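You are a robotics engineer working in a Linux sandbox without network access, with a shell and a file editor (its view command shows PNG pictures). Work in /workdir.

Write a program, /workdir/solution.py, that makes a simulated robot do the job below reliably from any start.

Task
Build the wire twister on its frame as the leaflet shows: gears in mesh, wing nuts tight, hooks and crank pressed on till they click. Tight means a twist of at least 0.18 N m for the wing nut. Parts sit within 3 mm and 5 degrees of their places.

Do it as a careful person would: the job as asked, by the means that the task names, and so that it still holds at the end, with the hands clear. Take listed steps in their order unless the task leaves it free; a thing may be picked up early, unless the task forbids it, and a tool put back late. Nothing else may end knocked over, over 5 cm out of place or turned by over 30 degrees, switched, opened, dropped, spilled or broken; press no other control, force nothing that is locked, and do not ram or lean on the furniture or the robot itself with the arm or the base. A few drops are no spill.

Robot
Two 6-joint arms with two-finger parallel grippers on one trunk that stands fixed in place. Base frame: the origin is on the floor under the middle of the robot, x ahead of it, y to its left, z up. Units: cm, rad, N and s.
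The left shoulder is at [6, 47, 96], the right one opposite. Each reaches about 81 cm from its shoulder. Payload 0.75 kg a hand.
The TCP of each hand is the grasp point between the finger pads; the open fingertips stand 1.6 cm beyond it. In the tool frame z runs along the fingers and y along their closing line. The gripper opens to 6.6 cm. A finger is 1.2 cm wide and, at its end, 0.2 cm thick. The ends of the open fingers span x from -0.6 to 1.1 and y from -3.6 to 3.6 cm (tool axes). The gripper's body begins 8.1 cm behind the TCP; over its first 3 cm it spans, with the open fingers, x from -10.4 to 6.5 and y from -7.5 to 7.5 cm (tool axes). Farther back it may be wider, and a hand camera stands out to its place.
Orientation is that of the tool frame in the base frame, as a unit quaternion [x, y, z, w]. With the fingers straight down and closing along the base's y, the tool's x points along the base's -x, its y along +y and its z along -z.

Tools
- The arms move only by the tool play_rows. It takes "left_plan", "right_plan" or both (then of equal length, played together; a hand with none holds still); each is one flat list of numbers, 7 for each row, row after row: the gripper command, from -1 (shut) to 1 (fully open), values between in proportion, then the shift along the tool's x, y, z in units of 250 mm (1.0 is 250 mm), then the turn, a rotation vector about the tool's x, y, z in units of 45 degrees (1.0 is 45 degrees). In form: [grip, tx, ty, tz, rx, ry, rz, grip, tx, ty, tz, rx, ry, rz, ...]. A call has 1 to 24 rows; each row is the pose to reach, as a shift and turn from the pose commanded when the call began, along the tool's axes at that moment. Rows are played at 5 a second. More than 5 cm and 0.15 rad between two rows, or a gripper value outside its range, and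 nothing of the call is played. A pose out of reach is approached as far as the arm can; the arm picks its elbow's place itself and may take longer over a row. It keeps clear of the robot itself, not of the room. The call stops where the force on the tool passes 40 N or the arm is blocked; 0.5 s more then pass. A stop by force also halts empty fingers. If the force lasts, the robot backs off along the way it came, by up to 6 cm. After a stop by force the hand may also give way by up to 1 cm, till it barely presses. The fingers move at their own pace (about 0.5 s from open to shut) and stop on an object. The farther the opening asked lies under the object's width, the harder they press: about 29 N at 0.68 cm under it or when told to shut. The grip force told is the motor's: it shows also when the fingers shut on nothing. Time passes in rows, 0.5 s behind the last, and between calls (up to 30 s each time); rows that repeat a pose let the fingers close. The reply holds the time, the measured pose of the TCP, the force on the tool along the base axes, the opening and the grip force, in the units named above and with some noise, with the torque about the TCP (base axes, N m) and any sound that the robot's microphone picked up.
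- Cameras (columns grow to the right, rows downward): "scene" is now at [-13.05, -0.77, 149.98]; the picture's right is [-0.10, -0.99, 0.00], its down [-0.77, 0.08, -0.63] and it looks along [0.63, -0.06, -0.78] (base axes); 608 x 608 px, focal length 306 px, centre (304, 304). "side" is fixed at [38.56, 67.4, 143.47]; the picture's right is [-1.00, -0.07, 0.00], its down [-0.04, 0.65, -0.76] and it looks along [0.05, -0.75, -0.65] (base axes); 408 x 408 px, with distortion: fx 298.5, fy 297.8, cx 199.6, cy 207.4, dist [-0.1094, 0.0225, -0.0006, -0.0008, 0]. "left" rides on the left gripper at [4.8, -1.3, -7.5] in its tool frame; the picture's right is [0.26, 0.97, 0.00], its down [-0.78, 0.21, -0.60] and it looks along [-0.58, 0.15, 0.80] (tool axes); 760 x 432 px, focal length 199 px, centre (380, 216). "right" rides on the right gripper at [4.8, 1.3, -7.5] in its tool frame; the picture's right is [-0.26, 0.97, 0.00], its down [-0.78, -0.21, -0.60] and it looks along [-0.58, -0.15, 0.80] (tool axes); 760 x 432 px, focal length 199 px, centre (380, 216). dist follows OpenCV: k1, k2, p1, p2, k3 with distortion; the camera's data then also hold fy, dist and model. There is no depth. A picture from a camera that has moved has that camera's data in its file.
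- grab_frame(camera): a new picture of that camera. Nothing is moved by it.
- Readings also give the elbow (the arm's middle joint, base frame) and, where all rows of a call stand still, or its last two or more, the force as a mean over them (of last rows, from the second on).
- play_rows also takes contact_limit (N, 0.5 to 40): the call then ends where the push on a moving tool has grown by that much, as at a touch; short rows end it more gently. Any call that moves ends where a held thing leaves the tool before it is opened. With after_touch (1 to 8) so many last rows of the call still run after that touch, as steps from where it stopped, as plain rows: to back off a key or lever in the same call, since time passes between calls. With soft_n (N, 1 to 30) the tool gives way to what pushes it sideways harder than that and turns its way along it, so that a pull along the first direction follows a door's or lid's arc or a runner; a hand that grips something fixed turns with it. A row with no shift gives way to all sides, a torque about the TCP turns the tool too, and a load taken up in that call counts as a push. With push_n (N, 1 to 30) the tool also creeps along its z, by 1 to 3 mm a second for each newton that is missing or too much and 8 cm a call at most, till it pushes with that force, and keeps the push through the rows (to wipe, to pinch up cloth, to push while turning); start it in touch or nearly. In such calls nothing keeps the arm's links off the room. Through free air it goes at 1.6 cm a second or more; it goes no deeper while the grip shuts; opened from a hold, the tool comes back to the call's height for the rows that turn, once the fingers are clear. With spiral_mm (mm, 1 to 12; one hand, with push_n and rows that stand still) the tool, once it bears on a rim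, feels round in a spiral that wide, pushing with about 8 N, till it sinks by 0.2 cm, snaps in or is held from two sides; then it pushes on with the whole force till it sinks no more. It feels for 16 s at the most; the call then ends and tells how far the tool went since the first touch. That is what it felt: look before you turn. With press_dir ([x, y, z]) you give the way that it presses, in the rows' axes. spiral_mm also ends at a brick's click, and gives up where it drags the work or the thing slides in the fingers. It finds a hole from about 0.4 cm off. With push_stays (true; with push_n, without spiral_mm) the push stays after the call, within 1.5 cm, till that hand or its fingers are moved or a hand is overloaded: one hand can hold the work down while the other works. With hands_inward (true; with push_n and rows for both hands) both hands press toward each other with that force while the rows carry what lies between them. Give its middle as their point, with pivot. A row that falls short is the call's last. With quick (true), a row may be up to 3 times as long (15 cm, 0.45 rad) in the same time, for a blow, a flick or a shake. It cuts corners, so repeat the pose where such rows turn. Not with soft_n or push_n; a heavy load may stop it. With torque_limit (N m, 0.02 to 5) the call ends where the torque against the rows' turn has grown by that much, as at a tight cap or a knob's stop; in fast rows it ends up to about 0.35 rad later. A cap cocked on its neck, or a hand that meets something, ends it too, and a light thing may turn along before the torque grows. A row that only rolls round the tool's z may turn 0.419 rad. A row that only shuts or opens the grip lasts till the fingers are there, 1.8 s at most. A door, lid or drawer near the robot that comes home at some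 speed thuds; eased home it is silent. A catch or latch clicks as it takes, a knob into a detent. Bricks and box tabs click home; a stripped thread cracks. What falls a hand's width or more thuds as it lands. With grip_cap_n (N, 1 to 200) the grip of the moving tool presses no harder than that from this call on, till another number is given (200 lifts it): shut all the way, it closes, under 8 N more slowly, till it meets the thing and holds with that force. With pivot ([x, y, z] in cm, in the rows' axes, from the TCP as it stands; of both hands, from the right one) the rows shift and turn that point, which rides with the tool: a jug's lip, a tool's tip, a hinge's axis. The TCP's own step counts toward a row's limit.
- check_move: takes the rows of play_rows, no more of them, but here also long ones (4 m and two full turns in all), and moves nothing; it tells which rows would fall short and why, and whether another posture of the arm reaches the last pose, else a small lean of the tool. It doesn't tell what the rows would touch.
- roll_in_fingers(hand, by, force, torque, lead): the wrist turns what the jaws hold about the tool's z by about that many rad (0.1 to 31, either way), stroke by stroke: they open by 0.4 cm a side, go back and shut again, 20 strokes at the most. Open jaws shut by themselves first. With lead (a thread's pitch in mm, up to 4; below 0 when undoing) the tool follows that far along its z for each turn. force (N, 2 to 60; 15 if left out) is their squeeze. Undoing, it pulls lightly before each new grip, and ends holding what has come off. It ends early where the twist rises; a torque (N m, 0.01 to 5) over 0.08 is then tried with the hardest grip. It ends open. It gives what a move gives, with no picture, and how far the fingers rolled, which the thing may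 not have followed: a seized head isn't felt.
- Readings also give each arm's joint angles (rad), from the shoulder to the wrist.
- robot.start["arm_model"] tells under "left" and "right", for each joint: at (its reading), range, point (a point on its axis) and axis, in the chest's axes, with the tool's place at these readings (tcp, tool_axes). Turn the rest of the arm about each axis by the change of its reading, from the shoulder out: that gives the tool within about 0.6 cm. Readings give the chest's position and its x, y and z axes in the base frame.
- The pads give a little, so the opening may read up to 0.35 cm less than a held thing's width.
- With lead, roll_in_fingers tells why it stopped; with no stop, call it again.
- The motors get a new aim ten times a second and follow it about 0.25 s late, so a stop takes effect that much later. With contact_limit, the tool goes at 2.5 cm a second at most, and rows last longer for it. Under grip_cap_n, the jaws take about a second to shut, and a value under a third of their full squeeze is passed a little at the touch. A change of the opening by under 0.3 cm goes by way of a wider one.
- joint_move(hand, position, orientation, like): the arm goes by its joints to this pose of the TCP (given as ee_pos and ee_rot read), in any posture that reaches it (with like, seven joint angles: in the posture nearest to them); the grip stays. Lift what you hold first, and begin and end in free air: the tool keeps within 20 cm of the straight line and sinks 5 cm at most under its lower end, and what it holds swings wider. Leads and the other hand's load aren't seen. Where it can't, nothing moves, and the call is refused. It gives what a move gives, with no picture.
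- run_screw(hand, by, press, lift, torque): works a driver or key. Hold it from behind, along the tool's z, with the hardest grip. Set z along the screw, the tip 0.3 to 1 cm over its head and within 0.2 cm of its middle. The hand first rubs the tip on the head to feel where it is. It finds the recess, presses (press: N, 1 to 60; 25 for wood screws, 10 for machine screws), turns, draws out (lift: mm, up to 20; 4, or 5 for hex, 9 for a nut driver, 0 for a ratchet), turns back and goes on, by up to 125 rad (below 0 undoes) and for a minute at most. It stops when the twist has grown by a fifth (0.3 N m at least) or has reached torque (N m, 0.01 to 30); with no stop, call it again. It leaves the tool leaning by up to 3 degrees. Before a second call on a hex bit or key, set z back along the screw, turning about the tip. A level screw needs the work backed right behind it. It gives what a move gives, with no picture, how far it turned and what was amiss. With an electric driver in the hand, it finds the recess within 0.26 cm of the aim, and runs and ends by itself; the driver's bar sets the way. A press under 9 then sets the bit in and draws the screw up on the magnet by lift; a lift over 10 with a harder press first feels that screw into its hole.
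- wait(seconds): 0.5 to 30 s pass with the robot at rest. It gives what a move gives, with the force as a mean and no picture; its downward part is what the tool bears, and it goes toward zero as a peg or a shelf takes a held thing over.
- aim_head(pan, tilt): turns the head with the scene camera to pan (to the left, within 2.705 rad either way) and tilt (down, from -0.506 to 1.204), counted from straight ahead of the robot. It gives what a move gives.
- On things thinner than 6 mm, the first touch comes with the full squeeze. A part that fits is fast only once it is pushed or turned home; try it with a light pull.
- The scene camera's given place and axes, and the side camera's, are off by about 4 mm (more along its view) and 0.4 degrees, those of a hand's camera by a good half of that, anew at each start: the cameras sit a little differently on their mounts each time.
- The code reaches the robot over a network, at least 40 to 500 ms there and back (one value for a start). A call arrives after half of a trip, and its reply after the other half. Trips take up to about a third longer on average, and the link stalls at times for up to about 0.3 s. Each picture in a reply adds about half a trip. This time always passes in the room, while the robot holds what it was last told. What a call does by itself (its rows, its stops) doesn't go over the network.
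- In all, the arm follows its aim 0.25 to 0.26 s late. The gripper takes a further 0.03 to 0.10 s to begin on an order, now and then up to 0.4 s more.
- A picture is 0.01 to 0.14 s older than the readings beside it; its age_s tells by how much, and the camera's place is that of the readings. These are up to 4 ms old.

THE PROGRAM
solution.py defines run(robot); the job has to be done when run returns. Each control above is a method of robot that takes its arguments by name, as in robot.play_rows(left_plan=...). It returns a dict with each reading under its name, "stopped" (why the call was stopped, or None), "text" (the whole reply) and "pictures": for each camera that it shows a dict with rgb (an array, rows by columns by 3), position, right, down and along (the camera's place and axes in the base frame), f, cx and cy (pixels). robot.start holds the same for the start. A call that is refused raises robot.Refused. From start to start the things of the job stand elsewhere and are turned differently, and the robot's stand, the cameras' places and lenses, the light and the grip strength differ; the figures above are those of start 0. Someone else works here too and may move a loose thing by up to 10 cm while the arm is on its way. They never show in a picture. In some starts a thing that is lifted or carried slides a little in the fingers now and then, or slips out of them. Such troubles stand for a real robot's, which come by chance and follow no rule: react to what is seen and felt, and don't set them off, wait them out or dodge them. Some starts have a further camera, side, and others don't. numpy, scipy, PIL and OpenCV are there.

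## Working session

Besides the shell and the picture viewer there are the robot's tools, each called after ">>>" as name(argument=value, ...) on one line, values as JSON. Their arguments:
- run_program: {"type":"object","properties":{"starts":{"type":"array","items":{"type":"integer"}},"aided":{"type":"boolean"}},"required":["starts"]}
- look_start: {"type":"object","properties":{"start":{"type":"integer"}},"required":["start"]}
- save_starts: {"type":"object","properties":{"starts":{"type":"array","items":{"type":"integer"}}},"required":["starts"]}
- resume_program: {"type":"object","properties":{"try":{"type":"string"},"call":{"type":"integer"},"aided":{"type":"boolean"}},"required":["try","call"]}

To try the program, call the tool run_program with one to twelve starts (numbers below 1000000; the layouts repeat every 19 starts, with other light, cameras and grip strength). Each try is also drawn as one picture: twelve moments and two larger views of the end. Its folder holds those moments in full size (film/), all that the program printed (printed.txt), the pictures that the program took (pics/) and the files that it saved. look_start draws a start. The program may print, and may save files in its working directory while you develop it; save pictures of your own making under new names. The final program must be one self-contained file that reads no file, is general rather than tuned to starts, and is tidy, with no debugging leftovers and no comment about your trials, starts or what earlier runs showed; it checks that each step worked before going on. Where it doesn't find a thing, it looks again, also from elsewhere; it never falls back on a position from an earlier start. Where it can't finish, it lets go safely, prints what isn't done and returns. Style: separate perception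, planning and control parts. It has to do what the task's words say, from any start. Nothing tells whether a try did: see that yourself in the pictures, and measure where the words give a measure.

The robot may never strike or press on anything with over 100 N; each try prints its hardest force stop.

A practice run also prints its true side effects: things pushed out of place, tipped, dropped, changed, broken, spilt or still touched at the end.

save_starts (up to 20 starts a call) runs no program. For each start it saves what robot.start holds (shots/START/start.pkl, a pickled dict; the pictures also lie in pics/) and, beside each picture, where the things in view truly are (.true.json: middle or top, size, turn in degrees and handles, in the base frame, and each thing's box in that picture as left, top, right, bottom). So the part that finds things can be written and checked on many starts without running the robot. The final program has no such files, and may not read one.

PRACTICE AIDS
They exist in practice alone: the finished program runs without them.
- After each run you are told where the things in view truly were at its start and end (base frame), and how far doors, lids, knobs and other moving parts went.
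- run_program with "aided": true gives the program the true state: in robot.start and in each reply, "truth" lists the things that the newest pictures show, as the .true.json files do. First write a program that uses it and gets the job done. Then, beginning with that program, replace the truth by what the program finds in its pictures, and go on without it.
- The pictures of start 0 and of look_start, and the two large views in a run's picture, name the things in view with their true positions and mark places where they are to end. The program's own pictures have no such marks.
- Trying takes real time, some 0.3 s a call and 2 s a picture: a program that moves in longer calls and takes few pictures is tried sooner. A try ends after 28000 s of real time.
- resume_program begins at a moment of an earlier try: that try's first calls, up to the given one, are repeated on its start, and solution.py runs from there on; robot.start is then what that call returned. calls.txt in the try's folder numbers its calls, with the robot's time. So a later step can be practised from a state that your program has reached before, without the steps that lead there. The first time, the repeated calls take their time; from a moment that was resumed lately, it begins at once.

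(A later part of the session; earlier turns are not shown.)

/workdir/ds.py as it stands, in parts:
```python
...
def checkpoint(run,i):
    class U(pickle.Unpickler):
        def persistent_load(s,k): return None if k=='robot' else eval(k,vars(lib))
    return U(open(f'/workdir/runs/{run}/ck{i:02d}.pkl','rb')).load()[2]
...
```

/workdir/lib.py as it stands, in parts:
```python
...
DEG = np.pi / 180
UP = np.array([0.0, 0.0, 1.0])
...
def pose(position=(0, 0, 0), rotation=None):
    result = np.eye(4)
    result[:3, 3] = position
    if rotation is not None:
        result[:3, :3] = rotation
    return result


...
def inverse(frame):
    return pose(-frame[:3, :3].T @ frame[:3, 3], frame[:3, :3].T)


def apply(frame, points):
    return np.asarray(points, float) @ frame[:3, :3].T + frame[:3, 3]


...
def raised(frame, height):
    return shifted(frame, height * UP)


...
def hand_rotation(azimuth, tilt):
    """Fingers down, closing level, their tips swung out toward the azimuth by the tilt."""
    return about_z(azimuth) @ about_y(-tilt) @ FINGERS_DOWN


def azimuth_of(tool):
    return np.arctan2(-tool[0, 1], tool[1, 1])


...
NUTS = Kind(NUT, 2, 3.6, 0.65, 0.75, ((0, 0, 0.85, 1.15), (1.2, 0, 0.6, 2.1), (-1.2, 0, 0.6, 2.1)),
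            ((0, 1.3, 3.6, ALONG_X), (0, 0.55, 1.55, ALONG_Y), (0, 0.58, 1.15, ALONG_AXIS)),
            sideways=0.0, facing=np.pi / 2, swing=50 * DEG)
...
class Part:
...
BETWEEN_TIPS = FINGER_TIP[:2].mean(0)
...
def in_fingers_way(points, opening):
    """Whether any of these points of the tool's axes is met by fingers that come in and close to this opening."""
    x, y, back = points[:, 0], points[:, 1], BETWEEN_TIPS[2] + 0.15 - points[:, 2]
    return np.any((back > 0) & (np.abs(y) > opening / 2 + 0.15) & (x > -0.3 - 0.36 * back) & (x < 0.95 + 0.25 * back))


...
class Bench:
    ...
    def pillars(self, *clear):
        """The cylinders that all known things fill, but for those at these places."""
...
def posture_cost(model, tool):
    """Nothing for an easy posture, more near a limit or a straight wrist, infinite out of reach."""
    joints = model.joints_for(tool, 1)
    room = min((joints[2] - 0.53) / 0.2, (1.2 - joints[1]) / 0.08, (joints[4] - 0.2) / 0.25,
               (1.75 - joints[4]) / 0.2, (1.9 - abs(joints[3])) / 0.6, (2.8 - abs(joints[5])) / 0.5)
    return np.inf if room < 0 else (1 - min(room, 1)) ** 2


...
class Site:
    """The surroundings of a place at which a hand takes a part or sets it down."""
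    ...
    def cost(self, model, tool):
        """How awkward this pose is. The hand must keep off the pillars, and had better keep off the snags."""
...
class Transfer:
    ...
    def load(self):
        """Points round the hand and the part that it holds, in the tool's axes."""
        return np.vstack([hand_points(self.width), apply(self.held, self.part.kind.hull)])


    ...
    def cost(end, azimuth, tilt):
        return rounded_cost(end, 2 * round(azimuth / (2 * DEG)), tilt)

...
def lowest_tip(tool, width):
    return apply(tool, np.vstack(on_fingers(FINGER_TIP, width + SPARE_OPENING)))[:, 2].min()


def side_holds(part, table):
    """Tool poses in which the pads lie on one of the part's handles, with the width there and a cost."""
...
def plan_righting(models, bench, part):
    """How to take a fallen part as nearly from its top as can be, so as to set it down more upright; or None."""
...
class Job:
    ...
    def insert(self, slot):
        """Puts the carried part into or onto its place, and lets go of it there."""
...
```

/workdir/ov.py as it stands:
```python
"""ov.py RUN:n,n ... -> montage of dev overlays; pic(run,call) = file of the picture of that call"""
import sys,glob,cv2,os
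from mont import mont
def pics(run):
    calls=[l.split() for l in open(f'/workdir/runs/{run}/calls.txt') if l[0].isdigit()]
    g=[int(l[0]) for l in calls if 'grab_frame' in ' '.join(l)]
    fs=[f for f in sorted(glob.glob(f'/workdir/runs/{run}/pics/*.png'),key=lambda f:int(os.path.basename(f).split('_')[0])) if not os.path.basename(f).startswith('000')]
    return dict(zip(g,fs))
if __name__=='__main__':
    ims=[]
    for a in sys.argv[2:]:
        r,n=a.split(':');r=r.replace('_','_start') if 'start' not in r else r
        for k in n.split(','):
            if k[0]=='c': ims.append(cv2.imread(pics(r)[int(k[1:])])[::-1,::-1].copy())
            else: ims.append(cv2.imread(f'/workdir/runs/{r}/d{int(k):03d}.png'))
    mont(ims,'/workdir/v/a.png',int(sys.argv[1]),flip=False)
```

View /workdir/runs/038_start53/film.png

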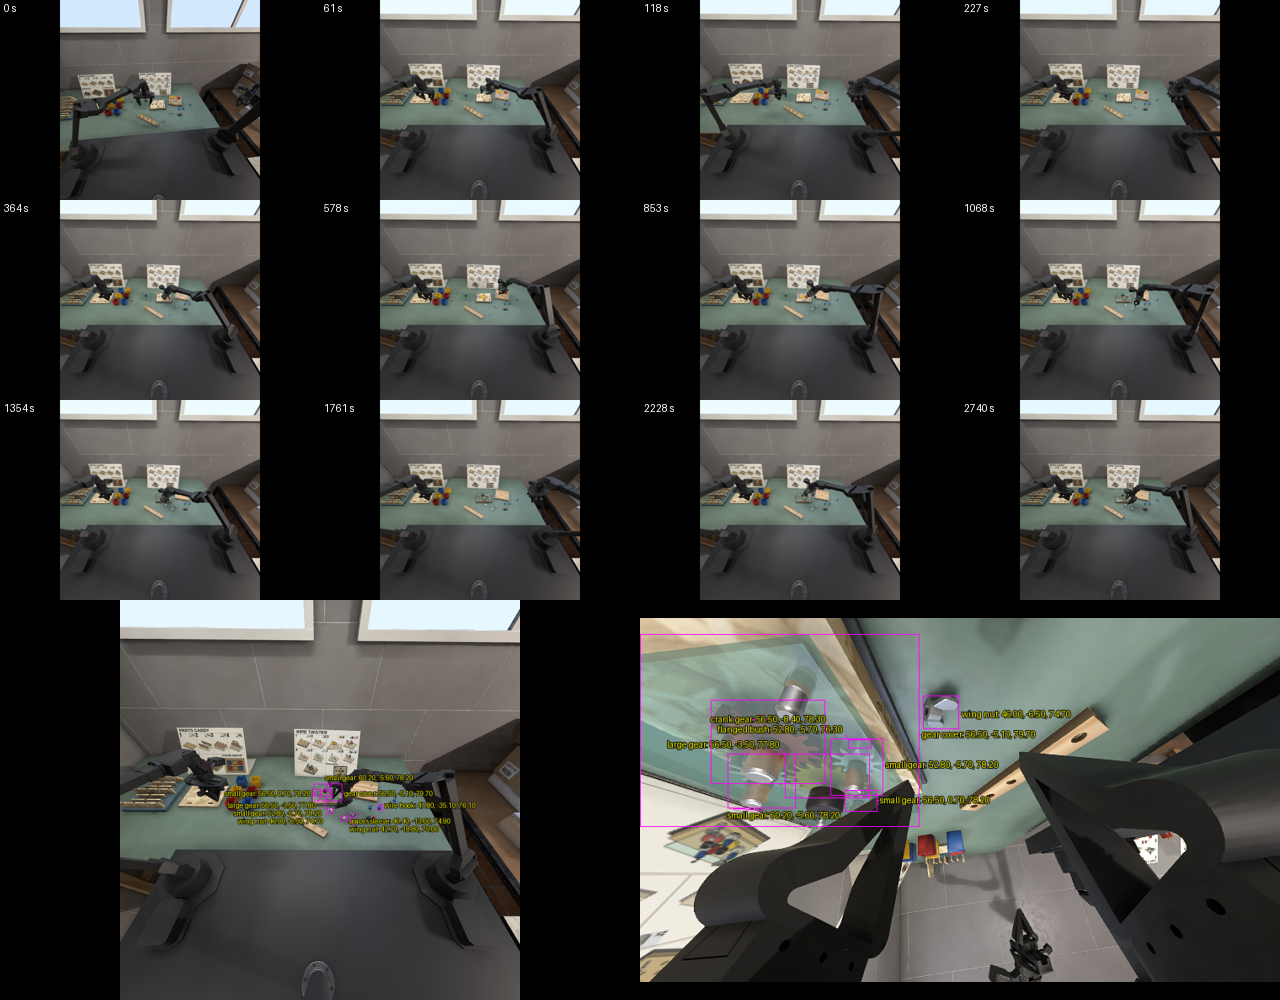

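```bash
cd /workdir && cat /tmp/s3.py | head -30; cat dx.py | head -40
```

```text
import sys;sys.path.insert(0,'/workdir')
from dr import *
import copy
half=int(sys.argv[1]);rng=np.random.default_rng(half)
D=drops(('034_start44','034_start45')[half]);d=D[0];models=list(d['models'].values())
REST={BUSHES:[(0,28),(76,130),(180,181)],SLEEVES:[(0,39),(90,181)],HOOKS:[(0,35),(90,181)],NUTS:[(0,35),(98,181)],CRANKS:[(0,30),(87,181)],
 SMALL_GEARS:[(0,8),(45,80),(116,181)],CRANK_GEARS:[(0,8),(35,85),(126,181)],LARGE_GEARS:[(0,8),(29,88),(141,181)]}
def rest(kind,xy,floor,az,lean,roll):
    if kind is NUTS and lean: roll=np.pi/2
    if kind is CRANKS and lean: roll=np.pi/2*np.sign(roll)
    p=pose((0,0,0),about_z(az)@about_y(lean*DEG)@about_z(roll));o=apply(p,kind.outline)
    return shifted(p,np.r_[xy-o.mean(0)[:2],floor-o[:,2].min()])
for kind,lean in [(BUSHES,76),(BUSHES,180),(BUSHES,76),(BUSHES,0),(SLEEVES,90),(HOOKS,90),(NUTS,98),(CRANKS,87),(SMALL_GEARS,45),(SMALL_GEARS,116),(CRANK_GEARS,126),(CRANK_GEARS,35),(LARGE_GEARS,29),(LARGE_GEARS,141)]*2:
    b=copy.copy(d['bench']);b.loose=[p for p in b.loose];b.built={}
    slot=next(s for s in SLOTS if s.kind is kind)
    if kind in MESHING: b.built={SLOTS[5]:Part(LARGE_GEARS,pose((0,0,-.8)))}
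    while 1:
        if rng.random()<.3: xy=apply(b.frame,(rng.uniform(-5,5),rng.uniform(-8,5),0))[:2];floor=b.frame[2,3];things=b.pillars()
        else: xy=np.array([rng.uniform(32,66),rng.uniform(-35,30)]);floor=b.table;things=np.vstack([b.pillars(),b.snags()])
        if beside(np.r_[xy,0][None],things).min()>kind.radius+.3: break
    az=rng.uniform(-3,3);part=Part(kind,rest(kind,xy,floor,az,lean,rng.uniform(-3,3)),astray=True)
    s='%s %d at %s z%d az%d:'%(kind.shape.name,lean,xy.round(),floor,az/DEG);t=time.time()
    for n in range(6):
        b.loose.append(part)
        tr,final=plan_fetch(models,b,slot)
        if tr is None: s+=" NONE";break
        b.loose.remove(part);tr.held=inverse(tr.hold);s+=' %s t%d w%.1f c%.1f'%(tr.side[0],tr.tilt/DEG,tr.width,tr.cost)
        if final: s+=' OK';break
        pl=plan_landing(d['models'][tr.side],b,tr) if tr.end is None else tr.arrival(tr.end)
        l=lean_of(pl)/DEG;s+=' ->%s%d@%s;'%('' if tr.end is None else 'R',l,pl[:2,3].round())
"""examine events of dev runs 036/037: views, fits, truth"""
from ds import *
from ov import pics
import lib
SH={k.shape.name:k for k in KINDS}
def events(run):
    d=pickle.load(open(f'/workdir/runs/{run}/dev.pkl','rb'));P=pics(run);M={}
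    for s,(e,m) in d['models'].items(): M[s]=ArmModel(s);M[s].errors=e;M[s].mounts=m
    ck=checkpoint(run,1)
    for s in M: M[s].mounts=ck['hands'][s].model.mounts
    def view(s):
        f=P[s['call']];p=json.load(open(f[:-3]+'json'));p['rgb']=cv2.imread(f)[...,::-1];v=View(p,s['camera']);v.raw=p['rgb']
        v.hide([apply(inverse(M[s['side']].mount()),h) for h in hand_hulls(s['opening'])]);return v
    fits=[]
    for s in d['shots']:
        if s['tag']!='stray': continue
        if fits and np.array_equal(fits[-1]['place'],s['place']) and s['call']>fits[-1]['shots'][-1]['call']: fits[-1]['shots'].append(s)
        else: fits.append(dict(place=s['place'],shots=[s],kind=SH[s['shape']],n=s['n']))
    out=[];cks=sorted(int(f[-6:-4]) for f in glob.glob(f'/workdir/runs/{run}/ck*.pkl'))
    ckc={int(l.split()[2]):int(l.split()[0][1:]) for l in open(f'/workdir/runs/{run}/log.txt') if ' CHECKPOINT' in l}
    for f in fits:
        c=f['shots'][-1]['call']
        if not out or out[-1]['call']!=c:
            T=[]
            for n,t in d['truth']:
                if c-8<=n<=c: T+=[e for e in t if 'centre' in e and NAMES.get(e['name']) is f['kind'] and not any(e['centre']==o['centre'] for o in T)]
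            out.append(dict(run=run,call=c,kind=f['kind'],shots=f['shots'],fits=[],truth=T,view=view,ck=max(i for i in ckc if ckc[i]<=c),models=M))
        out[-1]['fits'].append(f)
    return out
def label(kind,place,T):
    o=apply(place,kind.outline);mid=(o.min(0)+o.max(0))/2
    for t in T:
        lean=lean_of(place)/DEG
        if np.linalg.norm(np.array(t['centre'][:2])-mid[:2])<1.3 and abs(t['centre'][2]-mid[2])<.6 and min(abs(lean-t['tilt']),abs(180-lean-t['tilt']) if kind is SLEEVES else 99)<12: return True
    return False
RUNS=['036_start%d'%i for i in (47,48,49,50)]+['037_start%d'%i for i in (51,52,53,54)]+['035_start41']
if __name__=='__main__':
    for r in RUNS:
        E=events(r);print(r,len(E),sum(len(e['fits']) for e in E),sum(label(f['kind'],f['place'],e['truth']) for e in E for f in e['fits']))
```

```bash
cd /workdir && cat src/d_vision.py src/e_calib.py src/f_search.py
```

```text
# ======================================================================================
# Perception: pictures, and shapes fitted to their edges
# ======================================================================================

def camera_pose(picture):
    left, _, right = np.linalg.svd(np.column_stack([picture["right"], picture["down"], picture["along"]]))
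    return pose(picture["position"], left @ right)


class View:
    """A picture, the pose of its camera, and which of its pixels show the room."""

    def __init__(self, picture, camera):
        self.camera = camera
        self.focal, self.centre = picture["f"], np.array([picture["cx"], picture["cy"]])
        self.image = cv2.GaussianBlur(np.asarray(picture["rgb"], np.float32), (0, 0), 0.6)
        self.free = np.zeros(self.image.shape[:2], np.float32)
        self.free[3:-3, 3:-3] = 1
        self._gradients, self.colours = {}, None

    def pixels(self, local):
        """Pixels of points that are given in the camera's axes."""
        return self.focal * local[..., :2] / np.maximum(local[..., 2:], 0.3) + self.centre

    def project(self, points):
        return self.pixels(apply(inverse(self.camera), points))

    def normals(self, points, tangents):
        """Pixels and unit normals of edge points that are given in the camera's axes."""
        pixels = self.pixels(points)
        along = unit(self.pixels(points + 0.01 * tangents) - pixels)
        return pixels, along[..., ::-1] * [1, -1]

    @staticmethod
    def sample(image, pixels):
        flat = np.clip(pixels.reshape(-1, 2) - 0.5, -9, 9999).astype(np.float32)
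        grid = np.resize(flat, (len(flat) // 1024 + 1, 1024, 2))
        values = cv2.remap(image, grid, None, cv2.INTER_LINEAR, borderMode=cv2.BORDER_REPLICATE)
        return values.reshape(-1, *image.shape[2:])[:len(flat)].reshape(pixels.shape[:-1] + image.shape[2:])

    def shows(self, pixels):
        return self.sample(self.free, pixels) > 0.9

    def hide(self, hulls, margin=2):
        """Blanks out convex bodies, given by their corners in the camera's axes."""
        for hull in hulls:
            outline = cv2.convexHull(np.clip(self.pixels(hull), -5000, 5000).round().astype(np.int32))
            cv2.fillConvexPoly(self.free, outline, 0)
            cv2.polylines(self.free, [outline], True, 0, 2 * margin)

    def edge_evidence(self, pixels, normals, blur=0.0):
        """From -1 to 1: whether edges with these normals pass through these pixels."""
        if blur not in self._gradients:
            dx, dy = (cv2.Sobel(self.image, -1, *order, scale=1 / 8) for order in ((1, 0), (0, 1)))
            tensor = np.dstack([(dx * dx - dy * dy).sum(2), 2 * (dx * dy).sum(2), (dx * dx + dy * dy).sum(2)])
            tensor = cv2.GaussianBlur(tensor, (0, 0), blur) if blur else tensor
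            floor = (3 + 0.03 * cv2.blur(self.image.mean(2), (9, 9))) ** 2
            self._gradients[blur] = np.ascontiguousarray(tensor[..., :2] / (tensor[..., 2] + floor)[..., None])
        double = self.sample(self._gradients[blur], pixels)
        nx, ny = normals[..., 0], normals[..., 1]
        return double[..., 0] * (nx * nx - ny * ny) + double[..., 1] * 2 * nx * ny

    def nearest_edges(self, pixels, normals, reach):
        """Along each normal the best edge within reach (px): its pixel, and a weight from 0 to 1."""
        steps = np.arange(-reach - 1, reach + 1.01, 0.5)
        profile = self.sample(self.image, pixels[:, None] + steps[:, None] * normals[:, None])
        slope = np.linalg.norm(profile[:, 2:] - profile[:, :-2], axis=2)
        before, peak, after = slope[:, :-2], slope[:, 1:-1], slope[:, 2:]
        steps = steps[2:-2]
        merit = np.sqrt(peak) * np.exp(-0.5 * (steps / reach) ** 2) * (peak >= before) * (peak >= after)
        best = np.arange(len(pixels)), merit.argmax(1)
        fraction = (before - after)[best] / np.minimum((before - 2 * peak + after)[best], -1e-6)
        found = pixels + (steps[best[1]] + 0.25 * np.clip(fraction, -1, 1))[:, None] * normals
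        weight = (merit[best] > 0) * ramp(self.edge_evidence(found, normals), 0.15, 0.7)
        return found, normals, weight * self.shows(found) * self.shows(pixels)


def seen_contour(shape, placed):
    """The contour of a shape that is placed so in a camera's axes, in those axes."""
    points, tangents = shape.contour(inverse(placed)[:3, 3])
    return apply(placed, points), tangents @ placed[:3, :3].T


def edge_support(shape, view, place, shifts, blur, count):
    """For each shift (rows) of the shape's place: its edge points' evidence, whether they are shown, and their normals."""
    to_camera = inverse(view.camera)
    points, tangents = seen_contour(shape, to_camera @ place)
    stride = len(points) // count + 1
    points, tangents = points[::stride], tangents[::stride]
    pixels, normals = view.normals(points + (shifts @ to_camera[:3, :3].T)[:, None], tangents)
    shown = view.shows(pixels)
    return view.edge_evidence(pixels, normals, blur) * shown, shown, normals


def edge_scores(shape, view, place, shifts, blur=0.0, count=400):
    """How well the shape's edges agree with the picture, for each shift (base axes) of its place."""
    evidence, shown, _ = edge_support(shape, view, place, shifts, blur, count)
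    return evidence.sum(1) / np.maximum(shown.sum(1), 0.5 * shown.shape[1] + 1)


def all_round_scores(shape, view, place, shifts, blur=0.0, count=400):
    """The same for the edges of each of six directions (columns), so that one long edge cannot pass for the shape."""
    evidence, shown, normals = edge_support(shape, view, place, shifts, blur, count)
    weights = (normals[len(shifts) // 2] @ ring(1, 0, 12)[:6, :2].T) ** 4
    return evidence @ weights / np.maximum(shown @ weights, 0.5 * weights.sum(0) + 1)


def edge_score(shape, view, place):
    return edge_scores(shape, view, place, np.zeros((1, 3)))[0]


def square_grid(reach, step, axes=np.eye(3)[:2]):
    ticks = np.arange(-int(reach / step), int(reach / step) + 1) * step
    return np.array(list(itertools.product(ticks, repeat=len(axes)))) @ np.array(axes)


def best_place(shape, view, place, shifts, turns=(0,), blur=1.0):
    """The score and pose of the best among these shifts, and these turns about its own z."""
    best = -1, place
    for angle in turns:
        turned = place @ pose(rotation=about_z(angle))
        scores = edge_scores(shape, view, turned, shifts, blur, 160)
        if scores.max() > best[0]:
            best = scores.max(), shifted(turned, shifts[scores.argmax()])
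    return best


def fit_edges(sights, placements, spread, start=None, reaches=(3, 2, 1.5), noise=1.0):
    """Fits parameters so that the edges of shapes fall on the edges in pictures.

    sights lists (shape, view); placements(parameters) gives each one's pose in its camera's axes.
    Each parameter is expected within its spread of zero.
    """
    spread = np.array(spread, float)
    values = np.zeros(len(spread)) if start is None else np.array(start, float)
    for reach in reaches:
        matches = []
        for (shape, view), placed in zip(sights, placements(values)):
            points, tangents = shape.contour(inverse(placed)[:3, 3])
            pixels, normals = view.normals(apply(placed, points), tangents @ placed[:3, :3].T)
            matches.append((view, points) + view.nearest_edges(pixels, normals, reach))

        def misses(trial):
            return np.concatenate([np.sum((view.pixels(apply(placed, points)) - found) * normals, axis=1)
                                   for (view, points, found, normals, _), placed in zip(matches, placements(trial))])

        weights = np.concatenate([match[4] for match in matches]) / noise ** 2
        miss = misses(values)
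        slopes = np.column_stack([(misses(values + step) - miss) / 1e-3 for step in np.diag(spread * 1e-3)])
        change = np.zeros(len(spread))
        for tolerance in reach * np.array([0.8, 0.5, 0.3, 0.25, 0.25]):
            weighted = slopes.T * (weights / (1 + ((miss + slopes @ change) / tolerance) ** 2))
            change = np.linalg.solve(weighted @ slopes + np.eye(len(spread)), -weighted @ miss - values / spread)
        values = values + change * spread
    return values


def fit_place(shape, views, place, spread, reaches=(3, 2, 1.5)):
    """The pose near the given one that suits the pictures; spread is for shift and turn."""
    def placements(change):
        return [inverse(view.camera) @ nudged(place, change) for view in views]
    return nudged(place, fit_edges([(shape, view) for view in views], placements, spread, reaches=reaches))


# ======================================================================================
# Perception: where the hand and its camera truly are
# ======================================================================================

class ArmModel:
    """Turns an arm's readings into true poses. Its errors are found from pictures of the frame."""
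    # Joint zeros, yield of three joints under weight, shift and turn of the camera, shift of the base.
    SPREAD = np.r_[[0.01] * 3, [0.05] * 3, 0.01, 0.02, 0.05, [0.3] * 3, [0.005] * 3, [0.15] * 3]

    def __init__(self, side):
        self.side = side
        self.errors = np.zeros(len(self.SPREAD))
        self.mounts = []

    def correction(self, joints, errors=None):
        """The motion that takes the tool from where it is read to where it is."""
        errors = self.errors if errors is None else errors
        true = joints + errors[:6]
        true[[1, 2, 4]] += errors[6:9] * gravity_levers(joints)[[1, 2, 4]]
        return shifted(forward(self.side, true), errors[15:18]) @ inverse(forward(self.side, joints))

    def mount_error(self, errors=None):
        return nudged(np.eye(4), (self.errors if errors is None else errors)[9:15])

    def mount(self, errors=None):
        """The camera's pose in the tool's axes."""
        first = self.mounts[0]
        mean = nudged(first, np.median([difference(mount, first) for mount in self.mounts], axis=0))
        return mean @ self.mount_error(errors)

    def camera(self, joints, given, errors=None):
        return self.correction(joints, errors) @ given @ self.mount_error(errors)

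    def tool_at(self, joints):
        return self.correction(joints) @ forward(self.side, joints)

    def joints_for(self, tool, rounds=3):
        """The joint readings at which the tool truly has this pose."""
        joints = solve_joints(self.side, tool)
        for _ in range(rounds):
            joints = solve_joints(self.side, inverse(self.correction(joints)) @ tool)
        return joints


@dataclass
class Shot:
    """A picture from a hand's camera, with the readings that it was taken at."""
    model: ArmModel
    picture: dict
    joints: np.ndarray
    opening: float

    def camera(self, errors=None):
        return self.model.camera(self.joints, camera_pose(self.picture), errors)

    def tool(self):
        return self.camera() @ inverse(self.model.mount())

    def view(self):
        view = View(self.picture, self.camera())
        view.hide([apply(inverse(self.model.mount()), hull) for hull in hand_hulls(self.opening)])
        return view


class Calibration:
    """Fits the errors of both arms, and the pose of the frame, to pictures of the bare frame."""

    def __init__(self, models, frame):
        self.models, self.first_guess, self.frame = models, frame, frame
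        self.sightings = []

    def fit_fingers(self, shot):
        """Finds the camera's shift on its mount from where it sees the open fingers."""
        model, shape = shot.model, finger_shape(shot.opening)
        view = View(shot.picture, model.mount())
        _, place = best_place(shape, view, np.eye(4), square_grid(0.75, 0.075, np.eye(3)))
        place = fit_place(shape, [view], place, [0.3] * 3 + [1e-4] * 3)
        if edge_score(shape, view, place) > 0.6:
            model.errors[9:12] -= view.camera[:3, :3].T @ place[:3, 3]

    def add(self, shot):
        """Takes in a picture if it shows the frame, and brings that arm's errors roughly in line."""
        view = shot.view()
        earlier = [(other, seen) for other, seen in self.sightings if other.model is shot.model]
        reach = 4.5 if len(earlier) < 2 else 2.0
        _, place = best_place(FRAME, view, self.frame, square_grid(reach, 0.2), np.arange(-9, 10, 3) * DEG, 2.0)
        place = fit_place(FRAME, [view], place, [1, 1, 1, 0.05, 0.05, 0.05], (6, 4, 3, 2, 2))
        if edge_score(FRAME, view, place) < 0.65:
            return False
        self.sightings.append((shot, inverse(view.camera) @ place))
        probes, start = ring(5, 0, 4), shot.model.errors.copy()
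        spread = ArmModel.SPREAD * np.where(np.arange(len(start)) // 3 == 3, 0.1, 1)
        expected = np.where(np.arange(len(start)) // 3 == 3, start, 0)

        def misses(errors):
            apart = [apply(other.camera(errors) @ seen, probes) - apply(self.frame, probes)
                     for other, seen in earlier + self.sightings[-1:]]
            return np.r_[np.ravel(apart) / 0.1, (errors - expected) / spread]

        shot.model.errors = least_squares(misses, start, x_scale=spread, max_nfev=8).x
        return True

    def finish(self):
        """Fits everything to all the edges at once; returns the worst agreement of a picture."""
        shots = [shot for shot, _ in self.sightings]
        views = [shot.view() for shot in shots]
        sights = ([(FRAME, view) for view in views]
                  + [(finger_shape(shot.opening), View(shot.picture, np.eye(4))) for shot in shots[::2]])

        def split(values):
            errors = dict(zip(self.models, values[:-4].reshape(len(self.models), -1)))
            return errors, nudged(self.first_guess, np.r_[values[-4:-1], 0, 0, values[-1]])

        def placements(values):
            errors, frame = split(values)
            mounts = {model: inverse(model.mount(errors[model])) for model in self.models}
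            return ([inverse(shot.camera(errors[shot.model])) @ frame for shot in shots]
                    + [mounts[shot.model] for shot in shots[::2]])

        spread = np.r_[np.tile(ArmModel.SPREAD, len(self.models)), 1, 1, 0.2, 0.05]
        start = np.concatenate([model.errors for model in self.models] + [np.zeros(4)])
        errors, self.frame = split(fit_edges(sights, placements, spread, start, (4, 3, 2, 2, 1.5), noise=2.0))
        for model in self.models:
            model.errors = errors[model]
        return min(edge_score(FRAME, shot.view(), self.frame) for shot in shots)


# ======================================================================================
# Perception: finding things
# ======================================================================================

def colour_maps(view):
    """How much each pixel is of each colour, judged against the green of the table."""
    if view.colours is None:
        logs = np.log(view.image + 8)
        warm, cool, light = logs[..., 0] - logs[..., 1], logs[..., 2] - logs[..., 1], logs.mean(2)
< truncated lines 301-322 >
...llow"], 0.8 * glare)
    return view.colours


def colour_map(view, name):
    """A colour's map; "not red" and the like stand for any other colour."""
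    maps = colour_maps(view)
    return 1 - maps[name[4:]] if name.startswith("not ") else maps[name]


def paint_score(shape, view, place):
    """From 0 to 1: how well the colours suit the shape at this place."""
    score = 1.0
    for name, points in shape.paint.items():
        pixels = view.project(apply(place, points))
        shown = view.shows(pixels)
        score *= np.sum(view.sample(colour_map(view, name), pixels) * shown) / max(shown.sum(), 0.5 * len(shown))
    return score


def paint_map(shape, view, spots):
    """How well the shape's two rings of colour suit, for each spot of a level grid."""
    scores, step = 1.0, spots[1, 0, 0] - spots[0, 0, 0]
    for name, points in list(shape.paint.items())[:2]:
        pixels = view.project(spots + points[0, 2] * UP)
        shown = view.shows(pixels).astype(np.float32)
        cells = np.round(points[:, :2] / step).astype(int)
        kernel = np.zeros((2 * np.abs(cells).max() + 1,) * 2, np.float32)
        np.add.at(kernel, tuple((cells + len(kernel) // 2).T), 1 / len(cells))
        total, share = (cv2.filter2D(layer, -1, kernel) for layer in (view.sample(colour_map(view, name), pixels) * shown, shown))
        scores = scores * total / np.maximum(share, 0.5)
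    return cv2.GaussianBlur(scores, (0, 0), 1.0)


@dataclass
class Find:
    score: float
    place: np.ndarray


def turns_of(shape, step=0.25):
    """The turns at which the shape looks different, so close that its rim moves by about this step."""
    size = np.abs(np.vstack([points for points, _ in shape.edges])[:, :2]).max()
    count = int(shape.period * size / (step + 0.2 * step * size)) + 1
    return np.arange(count) * shape.period / count


def rate(shape, view, place, floor=0.0):
    """About 1 where the picture shows the shape at this place; its colours count at least the floor."""
    return max(edge_score(shape, view, place), 0) * np.sqrt(max(paint_score(shape, view, place), floor)) / shape.clarity


def pixel_grid(view, place, reach):
    return square_grid(reach, max(0.1, 1.2 * np.linalg.norm(place[:3, 3] - view.camera[:3, 3]) / view.focal))


def locate(shape, view, place, reach, turns=(0,), floor=0.5):
    """The best upright place of the shape within this reach of the given one, at its height."""
    _, place = best_place(shape, view, place, pixel_grid(view, place, reach), turns)
    place = fit_place(shape, [view], place, [0.3, 0.3, 0.01, 0.002, 0.002, 0.1 if shape.period else 1e-4], (2, 2, 1.5))
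    return Find(rate(shape, view, place, floor), place)


def sight_frame(shape, view, place, reach, swing=6 * DEG):
    """Where the view shows the frame, which is expected at this place and may be off by the reach."""
    spread = [0.15, 0.15, 1e-3, 1e-4, 1e-4, 0.01]
    turns = np.arange(-swing, swing + DEG, 2 * DEG)
    _, afar = best_place(shape, view, place, square_grid(reach, 0.15 + 0.02 * reach), turns, 1.5 + 0.1 * reach)
    near, far = (fit_place(shape, [view], start, spread, (4, 3, 2, 1.5)) for start in (place, afar))
    near, far = (Find(edge_score(shape, view, found), found) for found in (near, far))
    return far if far.score > near.score + 0.06 else near


def sight_cover(view, place):
    """The cover's pose near the given one; it is so large that one view tells its distance too."""
    outward = unit((place[:3, 3] - view.camera[:3, 3]) * LEVEL)
    _, place = best_place(COVER, view, place, square_grid(0.72, 0.06, [outward, UP]) - 0.2 * UP, blur=0.8)
    return fit_place(COVER, [view], place, [0.3, 0.3, 0.3, 0.02, 0.02, 0.03], (4, 3, 2, 1.5))


def sight_held(shape, view, tool, held, may_have_tipped):
    """Where the view shows a part that the tool held so. It may have slid down, or tipped between the pads."""
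    expected, yaw = tool @ held, 0.03 if shape.period else 1e-4
    if shape is COVER:
        return sight_cover(view, expected)
    best = fit_place(shape, [view], expected, [0.1, 0.1, 0.03, 0.002, 0.002, yaw], (1.5, 1.5))
    best = Find(edge_score(shape, view, best) + 0.1, between(expected, best, 0.5))
    for pitch in np.arange(-32, 33, 4) * DEG if may_have_tipped else (0,):
        tipped = spun(expected, apply(tool, BETWEEN_TIPS - 0.3 * UP), pitch, tool[:3, 1])
        _, place = best_place(shape, view, tipped, np.outer(np.arange(-1.5, 0.5, 0.05), UP), blur=0.8)
        place = fit_place(shape, [view], place, [0.05, 0.05, 0.15, 0.002, 0.002, yaw], (2, 1.5, 1.5))
        score = edge_score(shape, view, place) - 0.2 * abs(pitch)
        if score > best.score:
            best = Find(score, place)
    return best.place


def sight_seated(kind, view, seat):
    """Where the view shows a part that is in its seat, with some play, or sits higher up on the seat's axis."""
    shape = kind.shape
    turns = (0,) if kind is COVERS else turns_of(shape, 0.15)
    _, place = best_place(shape, view, seat, np.outer(np.arange(-0.1, kind.depth + 0.3, 0.05), UP), turns)
    place = fit_place(shape, [view], place, [0.03, 0.03, 0.2, 0.002, 0.002, 0.1 if shape.period else 1e-4], (2, 1.5))
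    on_axis = Find(rate(shape, view, place, 0.5), place)
    if kind is NUTS:
        return on_axis
    seated = locate(shape, view, seat, 0.3, turns)
    return on_axis if on_axis.score > seated.score + 0.15 else seated


def level_grid(area, height, step):
    return np.stack(np.meshgrid(*(np.arange(*span, step) for span in area), [height], indexing="ij"), -1)[:, :, 0]


def search(shape, view, height, radius, count, spare=12):
    """Upright things of this shape that stand at this height near the camera, the best first.

    So many are expected, and so many spare patches of their colour are tried as well.
    """
    spots = level_grid(KIT_AREA, height, 0.25)
    scores = paint_map(shape, view, spots) * (np.linalg.norm(spots[..., :2] - view.camera[:2, 3], axis=-1) < radius)
    peaks = np.argwhere((scores >= cv2.dilate(scores, np.ones((9, 9)))) & (scores > 0.15))
    hints = []
    for peak in sorted(map(tuple, peaks), key=lambda peak: -scores[peak])[:count + spare]:
        start, core = pose(spots[peak]), shape.core or shape
        score, place = best_place(core, view, start, pixel_grid(view, start, shape.slack), turns_of(core))
        hints.append(Find(score * np.sqrt(scores[peak]), place))
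    hints = [hint for hint in distinct(hints)[:count + 1] if hint.score > 0.08]
    return distinct([locate(shape, view, hint.place, 0.3, turns_of(shape) if shape.core else (0,), 0.0) for hint in hints])


def distinct(finds, gap=1.5):
    kept = []
    for find in sorted(finds, key=lambda find: -find.score):
        if all(spacing(find.place, other.place) > gap for other in kept):
            kept.append(find)
    return kept


def sight_parts(view, bench, kinds):
    """The loose parts of these kinds that the view seems to show."""
    parts = [Part(kind, find.place, find.score) for kind in kinds
             for find in search(kind.shape, view, bench.table + kind.rest, 32, bench.wanted(kind))]
    return [part for part in parts if part.score > 0.5 and bench.may_lie_at(part)]


def take_stock(sighted, bench):
    """Gives each spot to the kind that suits it best, and keeps as many parts as are wanted; strays stay."""
    strays = [part for part in bench.loose if part.astray]
    parts = strays + [part for part in distinct(sighted, 2.2)
                      if all(spacing(part.place, stray.place) > 2.2 for stray in strays)]
    return [part for kind in KINDS for part in [part for part in parts if part.kind is kind][:bench.wanted(kind)]]


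def unexplained(view, colour, bench):
    """Two layers: the colour's map, and where it counts; it does not count on known things of that colour."""
    colours, counts = colour_map(view, colour), view.free.copy()
    for x, y, radius, top in bench.pillars():
        corners = np.vstack([ring(radius + 0.15, z, 10, (x, y)) for z in (top + 0.1, max(top - 3.5, bench.table))])
        corners = apply(inverse(view.camera), corners)
        if corners[:, 2].min() > 1:
            outline = cv2.convexHull(view.pixels(corners).round().astype(np.int32))
            inside = cv2.fillConvexPoly(np.zeros(counts.shape, np.uint8), outline, 1)
            if cv2.mean(colours, inside)[0] > 0.2:
                counts[inside > 0] = 0
    return np.dstack([colours * counts, counts]).astype(np.float32)


def body_size(points):
    return 0.3 + np.sqrt(np.var(points, axis=0).sum())


def colour_hints(kind, views, bench, middle, reach):
    """Points near the middle at which the views agree on a patch of the kind's colour and size, the best first."""
    (colour, body), = WHOLE[kind.shape].paint.items()
    size, hints = body_size(body), []
    area = [np.clip((at - reach, at + reach), *span) for at, span in zip(middle, TABLE_TOP)]
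    maps = [unexplained(view, colour, bench) for view in views]
    grid = level_grid(np.add(area, (-3, 3)), 0, 0.25)
    ceiling = bench.heap_height(grid.reshape(-1, 3), kind.radius).reshape(grid.shape[:2]) + min(kind.height, 3)
    for height in bench.table + np.arange(0.9, 9, 0.6):
        spots, layers = grid + height * UP, []
        for view, pair in zip(views, maps):
            pair = view.sample(pair, view.project(spots))
            inner, outer = (cv2.GaussianBlur(pair, (0, 0), width * size) for width in (1.6, 6))
            contrast = inner[..., 0] / np.maximum(inner[..., 1], 0.7) - outer[..., 0] / np.maximum(outer[..., 1], 0.3)
            layers.append(np.ma.array(contrast, mask=pair[..., 1] < 0.9))
        layers = np.ma.stack(layers)
        scores = ((layers.min(0) + layers.mean(0)) / 2).filled(0) * ramp(layers.count(0), 0.8, 2.4)
        peaks = (scores >= cv2.dilate(scores, np.ones((7, 7)))) & (scores > 0.08) & (height < ceiling)
        hints += [Find(score * (1 - 0.4 * np.linalg.norm(spot[:2] - middle[:2]) / (reach + 3)), pose(spot))
                  for score, spot in zip(scores[peaks], spots[peaks])]
    return distinct(hints, 2.5)


def upright_hints(kind, views, bench, middle, reach):
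    """Points near the middle at which the views show an unknown part of this kind standing, the best first."""
    core, hints, known = kind.shape.core or kind.shape, [], bench.pillars()
    for height in bench.table + np.array([0, COVER_THICKNESS, STAND_HEIGHT, BOARD_HEIGHT, BOARD_HEIGHT + COVER_TOP]):
        place, shifts = pose((*middle[:2], height)), square_grid(reach, 0.14)
        shifts = shifts[gaps(place[:3, 3] + shifts + 0.5 * UP, known) > 0.2]
        scores = np.mean([all_round_scores(core, view, place, shifts, 1.0, 60).min(1) for view in views], axis=0)
        hints.append(Find(scores.max(), shifted(place, shifts[scores.argmax()] + UP)))
    return distinct(hints)


def stray_hints(kind, views, bench, middle):
    """Points within the hands' reach at which a fallen part may lie, the best first. Steel has little colour to go by."""
    hints = colour_hints(kind, views, bench, middle, 11)
    if kind in (SLEEVES, NUTS):
        hints += [Find(1.3 * hint.score, hint.place) for hint in upright_hints(kind, views, bench, middle, 8) if hint.score > 0.3]
    return [hint for hint in distinct(hints) if hint.score > 0.15 and span(nearer_side(hint.place), hint.place) < 78]


def attitudes(shape, count):
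    """Rotations that stand the shape's axis in so many directions, with each of its turns about that axis."""
    return [about_z(2.4 * index) @ about_y(np.arccos(1 - 2 * index / (count - 1))) @ about_z(roll)
            for index in range(count) for roll in turns_of(shape, 0.4)]


def rate_stray(shape, views, place):
    """About 1 where all views show the shape at this place."""
    return np.mean([max(all_round_scores(shape, view, place, np.zeros((1, 3))).min(), 0)
                    * np.sqrt(max(paint_score(shape, view, place), 0.3)) for view in views]) / shape.clarity


def sight_stray(kind, views, point, table):
    """The pose, leaning in any way, that suits the views best for a part whose coloured piece is near this point."""
    def best_shifts(places, shifts, blur, count):
        finds = []
        for place in places:
            allowed = shifts[shifts[:, 2] >= min(table - 0.3 - Part(kind, place).bottom, shifts[:, 2].max())]
            scores = sum(all_round_scores(shape, view, place, allowed, blur, 80) for view in views)
            scores = scores.mean(1) + scores.min(1)
            finds.append(Find(scores.max(), shifted(place, allowed[scores.argmax()])))
        return [find.place for find in sorted(finds, key=lambda find: -find.score)[:count]]

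    shape, cube = WHOLE[kind.shape], square_grid(3.1, 1, np.eye(3))
    (_, body), = shape.paint.items()
    size, finds = body_size(body), []
    places = [pose(point - rotation @ body.mean(0), rotation) for rotation in attitudes(shape, 120)]
    places = best_shifts(places, 0.18 * size * np.vstack([cube, cube - 7 * UP]), 1.6 * size, 40)
    for place in best_shifts(places, 0.1 * cube, 1.2, 14):
        place = fit_place(shape, views, place, [0.3] * 3 + [0.2] * 3, (4, 3, 2, 2, 1.5))
        if kind is SLEEVES and place[2, 2] < 0:
            place = place @ pose(kind.height * UP, about_y(np.pi))
        if lean_of(place) < 7 * DEG:
            place = fit_place(shape, views, upright(place), [0.3] * 3 + [1e-4, 1e-4, 0.1], (2, 1.5))
        finds.append(Find(rate_stray(shape, views, place), place))
    return max(finds, key=lambda find: find.score)


class TableMap:
    """Which cells of the table some view has shown bare, and which all views have shown in a strong colour."""
    BIN_HEIGHT = 7.0

    def __init__(self, height):
        self.height, self.cells = height, level_grid(TABLE_TOP, height, 1.0)
        self.bare = np.zeros(self.cells.shape[:2], bool)
        self.vivid = np.full(self.cells.shape[:2], np.nan)

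    def add(self, view):
        pixels, maps = view.project(self.cells + 0.5 * UP), colour_maps(view)
        shown = view.shows(pixels)
        vivid = view.sample(np.max([maps[name] for name in ("red", "blue", "yellow")], axis=0), pixels)
        self.bare |= shown & (view.sample(maps["table"], pixels) > 0.5)
        self.vivid[shown] = np.fmin(self.vivid, vivid)[shown]

    def bins(self):
        """Upright cylinders (x, y, radius, top) that fill the storage bins."""
        _, labels, stats, _ = cv2.connectedComponentsWithStats((self.vivid > 0.5).astype(np.uint8))
        filled = (labels > 0) & (stats[labels, cv2.CC_STAT_AREA] > 25)
        cells = self.cells[::2, ::2][filled[::2, ::2]]
        return np.c_[cells[:, :2], np.full((len(cells), 2), (2.0, self.height + self.BIN_HEIGHT))]

    def room(self):
        """The cells, and for each how far the bare table reaches round it."""
        room = cv2.distanceTransform(np.pad(self.bare, 1).astype(np.uint8), cv2.DIST_L2, 5)[1:-1, 1:-1]
        return self.cells.reshape(-1, 3), room.ravel()
```

```bash
cd /workdir && cat > /tmp/k1.py <<'EOF'
import sys;sys.path.insert(0,'/workdir')
from ds import *
import lib
ck=checkpoint('037_start53',14);b=ck['bench'];models=[h.model for h in ck['hands'].values()]
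print('mishaps',[m[:3,3].round(1) for m in b.mishaps])
d=pickle.load(open('runs/038_start53/dev.pkl','rb'))
s=[s for s in d['shots'] if s['n']==8][0]
part=Part(NUTS,s['place'],astray=True);print(part.place.round(2),part.middle,part.bottom,b.table)
b.loose=[p for p in b.loose if p.kind is not NUTS]+[part]
H=list(side_holds(part,b.table));print(len(H),sorted(set(h[1] for h in H)))
print(plan_righting(models,b,part))
for x,height,width,ways in NUTS.handles:
  for way in ways:
    for tilt in np.arange(-180,180,12)*DEG:
      rotation = way @ hand_rotation(0, tilt)
      tool = part.place @ pose((x, 0, height) - rotation @ (BETWEEN_TIPS - 0.35 * UP), rotation)
      if abs(tool[2, 1]) < 0.35 and tool[2, 2] < -0.6:
        lift = max(0, max(b.table,part.bottom) + 0.2 - lowest_tip(tool, width)); t=raised(tool,lift)
        site=Site(b,part.place,b.pillars(part.place),width,part)
        print(width,round(tilt/DEG),round(tool[2,1],2),'lift %.2f'%lift,in_fingers_way(apply(inverse(t) @ part.place, NUTS.outline), width),[round(site.cost(m,t),1) for m in models],[round(posture_cost(m,t),1) for m in models],round(azimuth_of(t)/DEG))
EOF
time python3 /tmp/k1.py
```

```text
mishaps []
[[-0.58 -0.02 -0.82 47.35]
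 [-0.79  0.29  0.55 -6.5 ]
 [ 0.22  0.96 -0.19 74.82]
 [ 0.    0.    0.    1.  ]] [46.67 -6.04 74.67] 73.89714712397033 74.00561643540449
4 [1.15]
None
3.6 -144 -0.22 lift 0.80 True [inf, inf] [inf, inf] -36
3.6 -132 -0.22 lift 0.76 True [inf, inf] [inf, inf] -36
3.6 -120 -0.22 lift 0.70 True [inf, inf] [inf, inf] -36
3.6 -108 -0.22 lift 0.63 False [inf, inf] [inf, inf] -36
3.6 -96 -0.22 lift 0.61 False [inf, inf] [inf, inf] -36
3.6 -84 -0.22 lift 0.69 True [inf, inf] [inf, inf] -36
3.6 -72 -0.22 lift 0.75 True [np.float64(0.0), inf] [0, inf] -36
3.6 -60 -0.22 lift 0.79 True [inf, inf] [inf, inf] -36
3.6 60 0.22 lift 0.79 True [inf, inf] [inf, inf] 144
3.6 72 0.22 lift 0.75 True [inf, inf] [inf, inf] 144
3.6 84 0.22 lift 0.69 True [inf, inf] [inf, inf] 144
3.6 96 0.22 lift 0.61 False [inf, inf] [inf, inf] 144
3.6 108 0.22 lift 0.63 False [inf, inf] [inf, inf] 144
3.6 120 0.22 lift 0.70 True [inf, inf] [inf, inf] 144
3.6 132 0.22 lift 0.76 True [inf, inf] [inf, inf] 144
3.6 144 0.22 lift 0.80 True [inf, inf] [inf, inf] 144
1.15 -120 -0.19 lift 0.34 True [inf, inf] [inf, inf] 56
1.15 -108 -0.19 lift 0.30 True [inf, inf] [inf, inf] 56
1.15 -96 -0.19 lift 0.24 False [inf, inf] [inf, inf] 56
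1.15 -84 -0.19 lift 0.17 True [inf, inf] [inf, inf] 56
1.15 -72 -0.19 lift 0.15 True [inf, np.float64(0.0)] [inf, 0] 56
1.15 -60 -0.19 lift 0.23 True [inf, np.float64(0.0)] [inf, 0] 56
1.15 -48 -0.19 lift 0.29 True [inf, np.float64(0.1)] [inf, np.float64(0.1)] 56
1.15 -36 -0.19 lift 0.33 True [inf, inf] [inf, inf] 56
1.15 36 0.19 lift 0.33 True [inf, inf] [inf, inf] -124
1.15 48 0.19 lift 0.29 True [inf, inf] [inf, inf] -124
1.15 60 0.19 lift 0.23 True [inf, inf] [inf, inf] -124
1.15 72 0.19 lift 0.15 True [inf, inf] [inf, inf] -124
1.15 84 0.19 lift 0.17 True [inf, inf] [inf, inf] -124
1.15 96 0.19 lift 0.24 True [inf, inf] [inf, inf] -124
1.15 108 0.19 lift 0.30 True [inf, inf] [inf, inf] -124
1.15 120 0.19 lift 0.34 True [inf, inf] [inf, inf] -124
real	0m1.548s
user	0m1.353s
sys	0m0.161s
```

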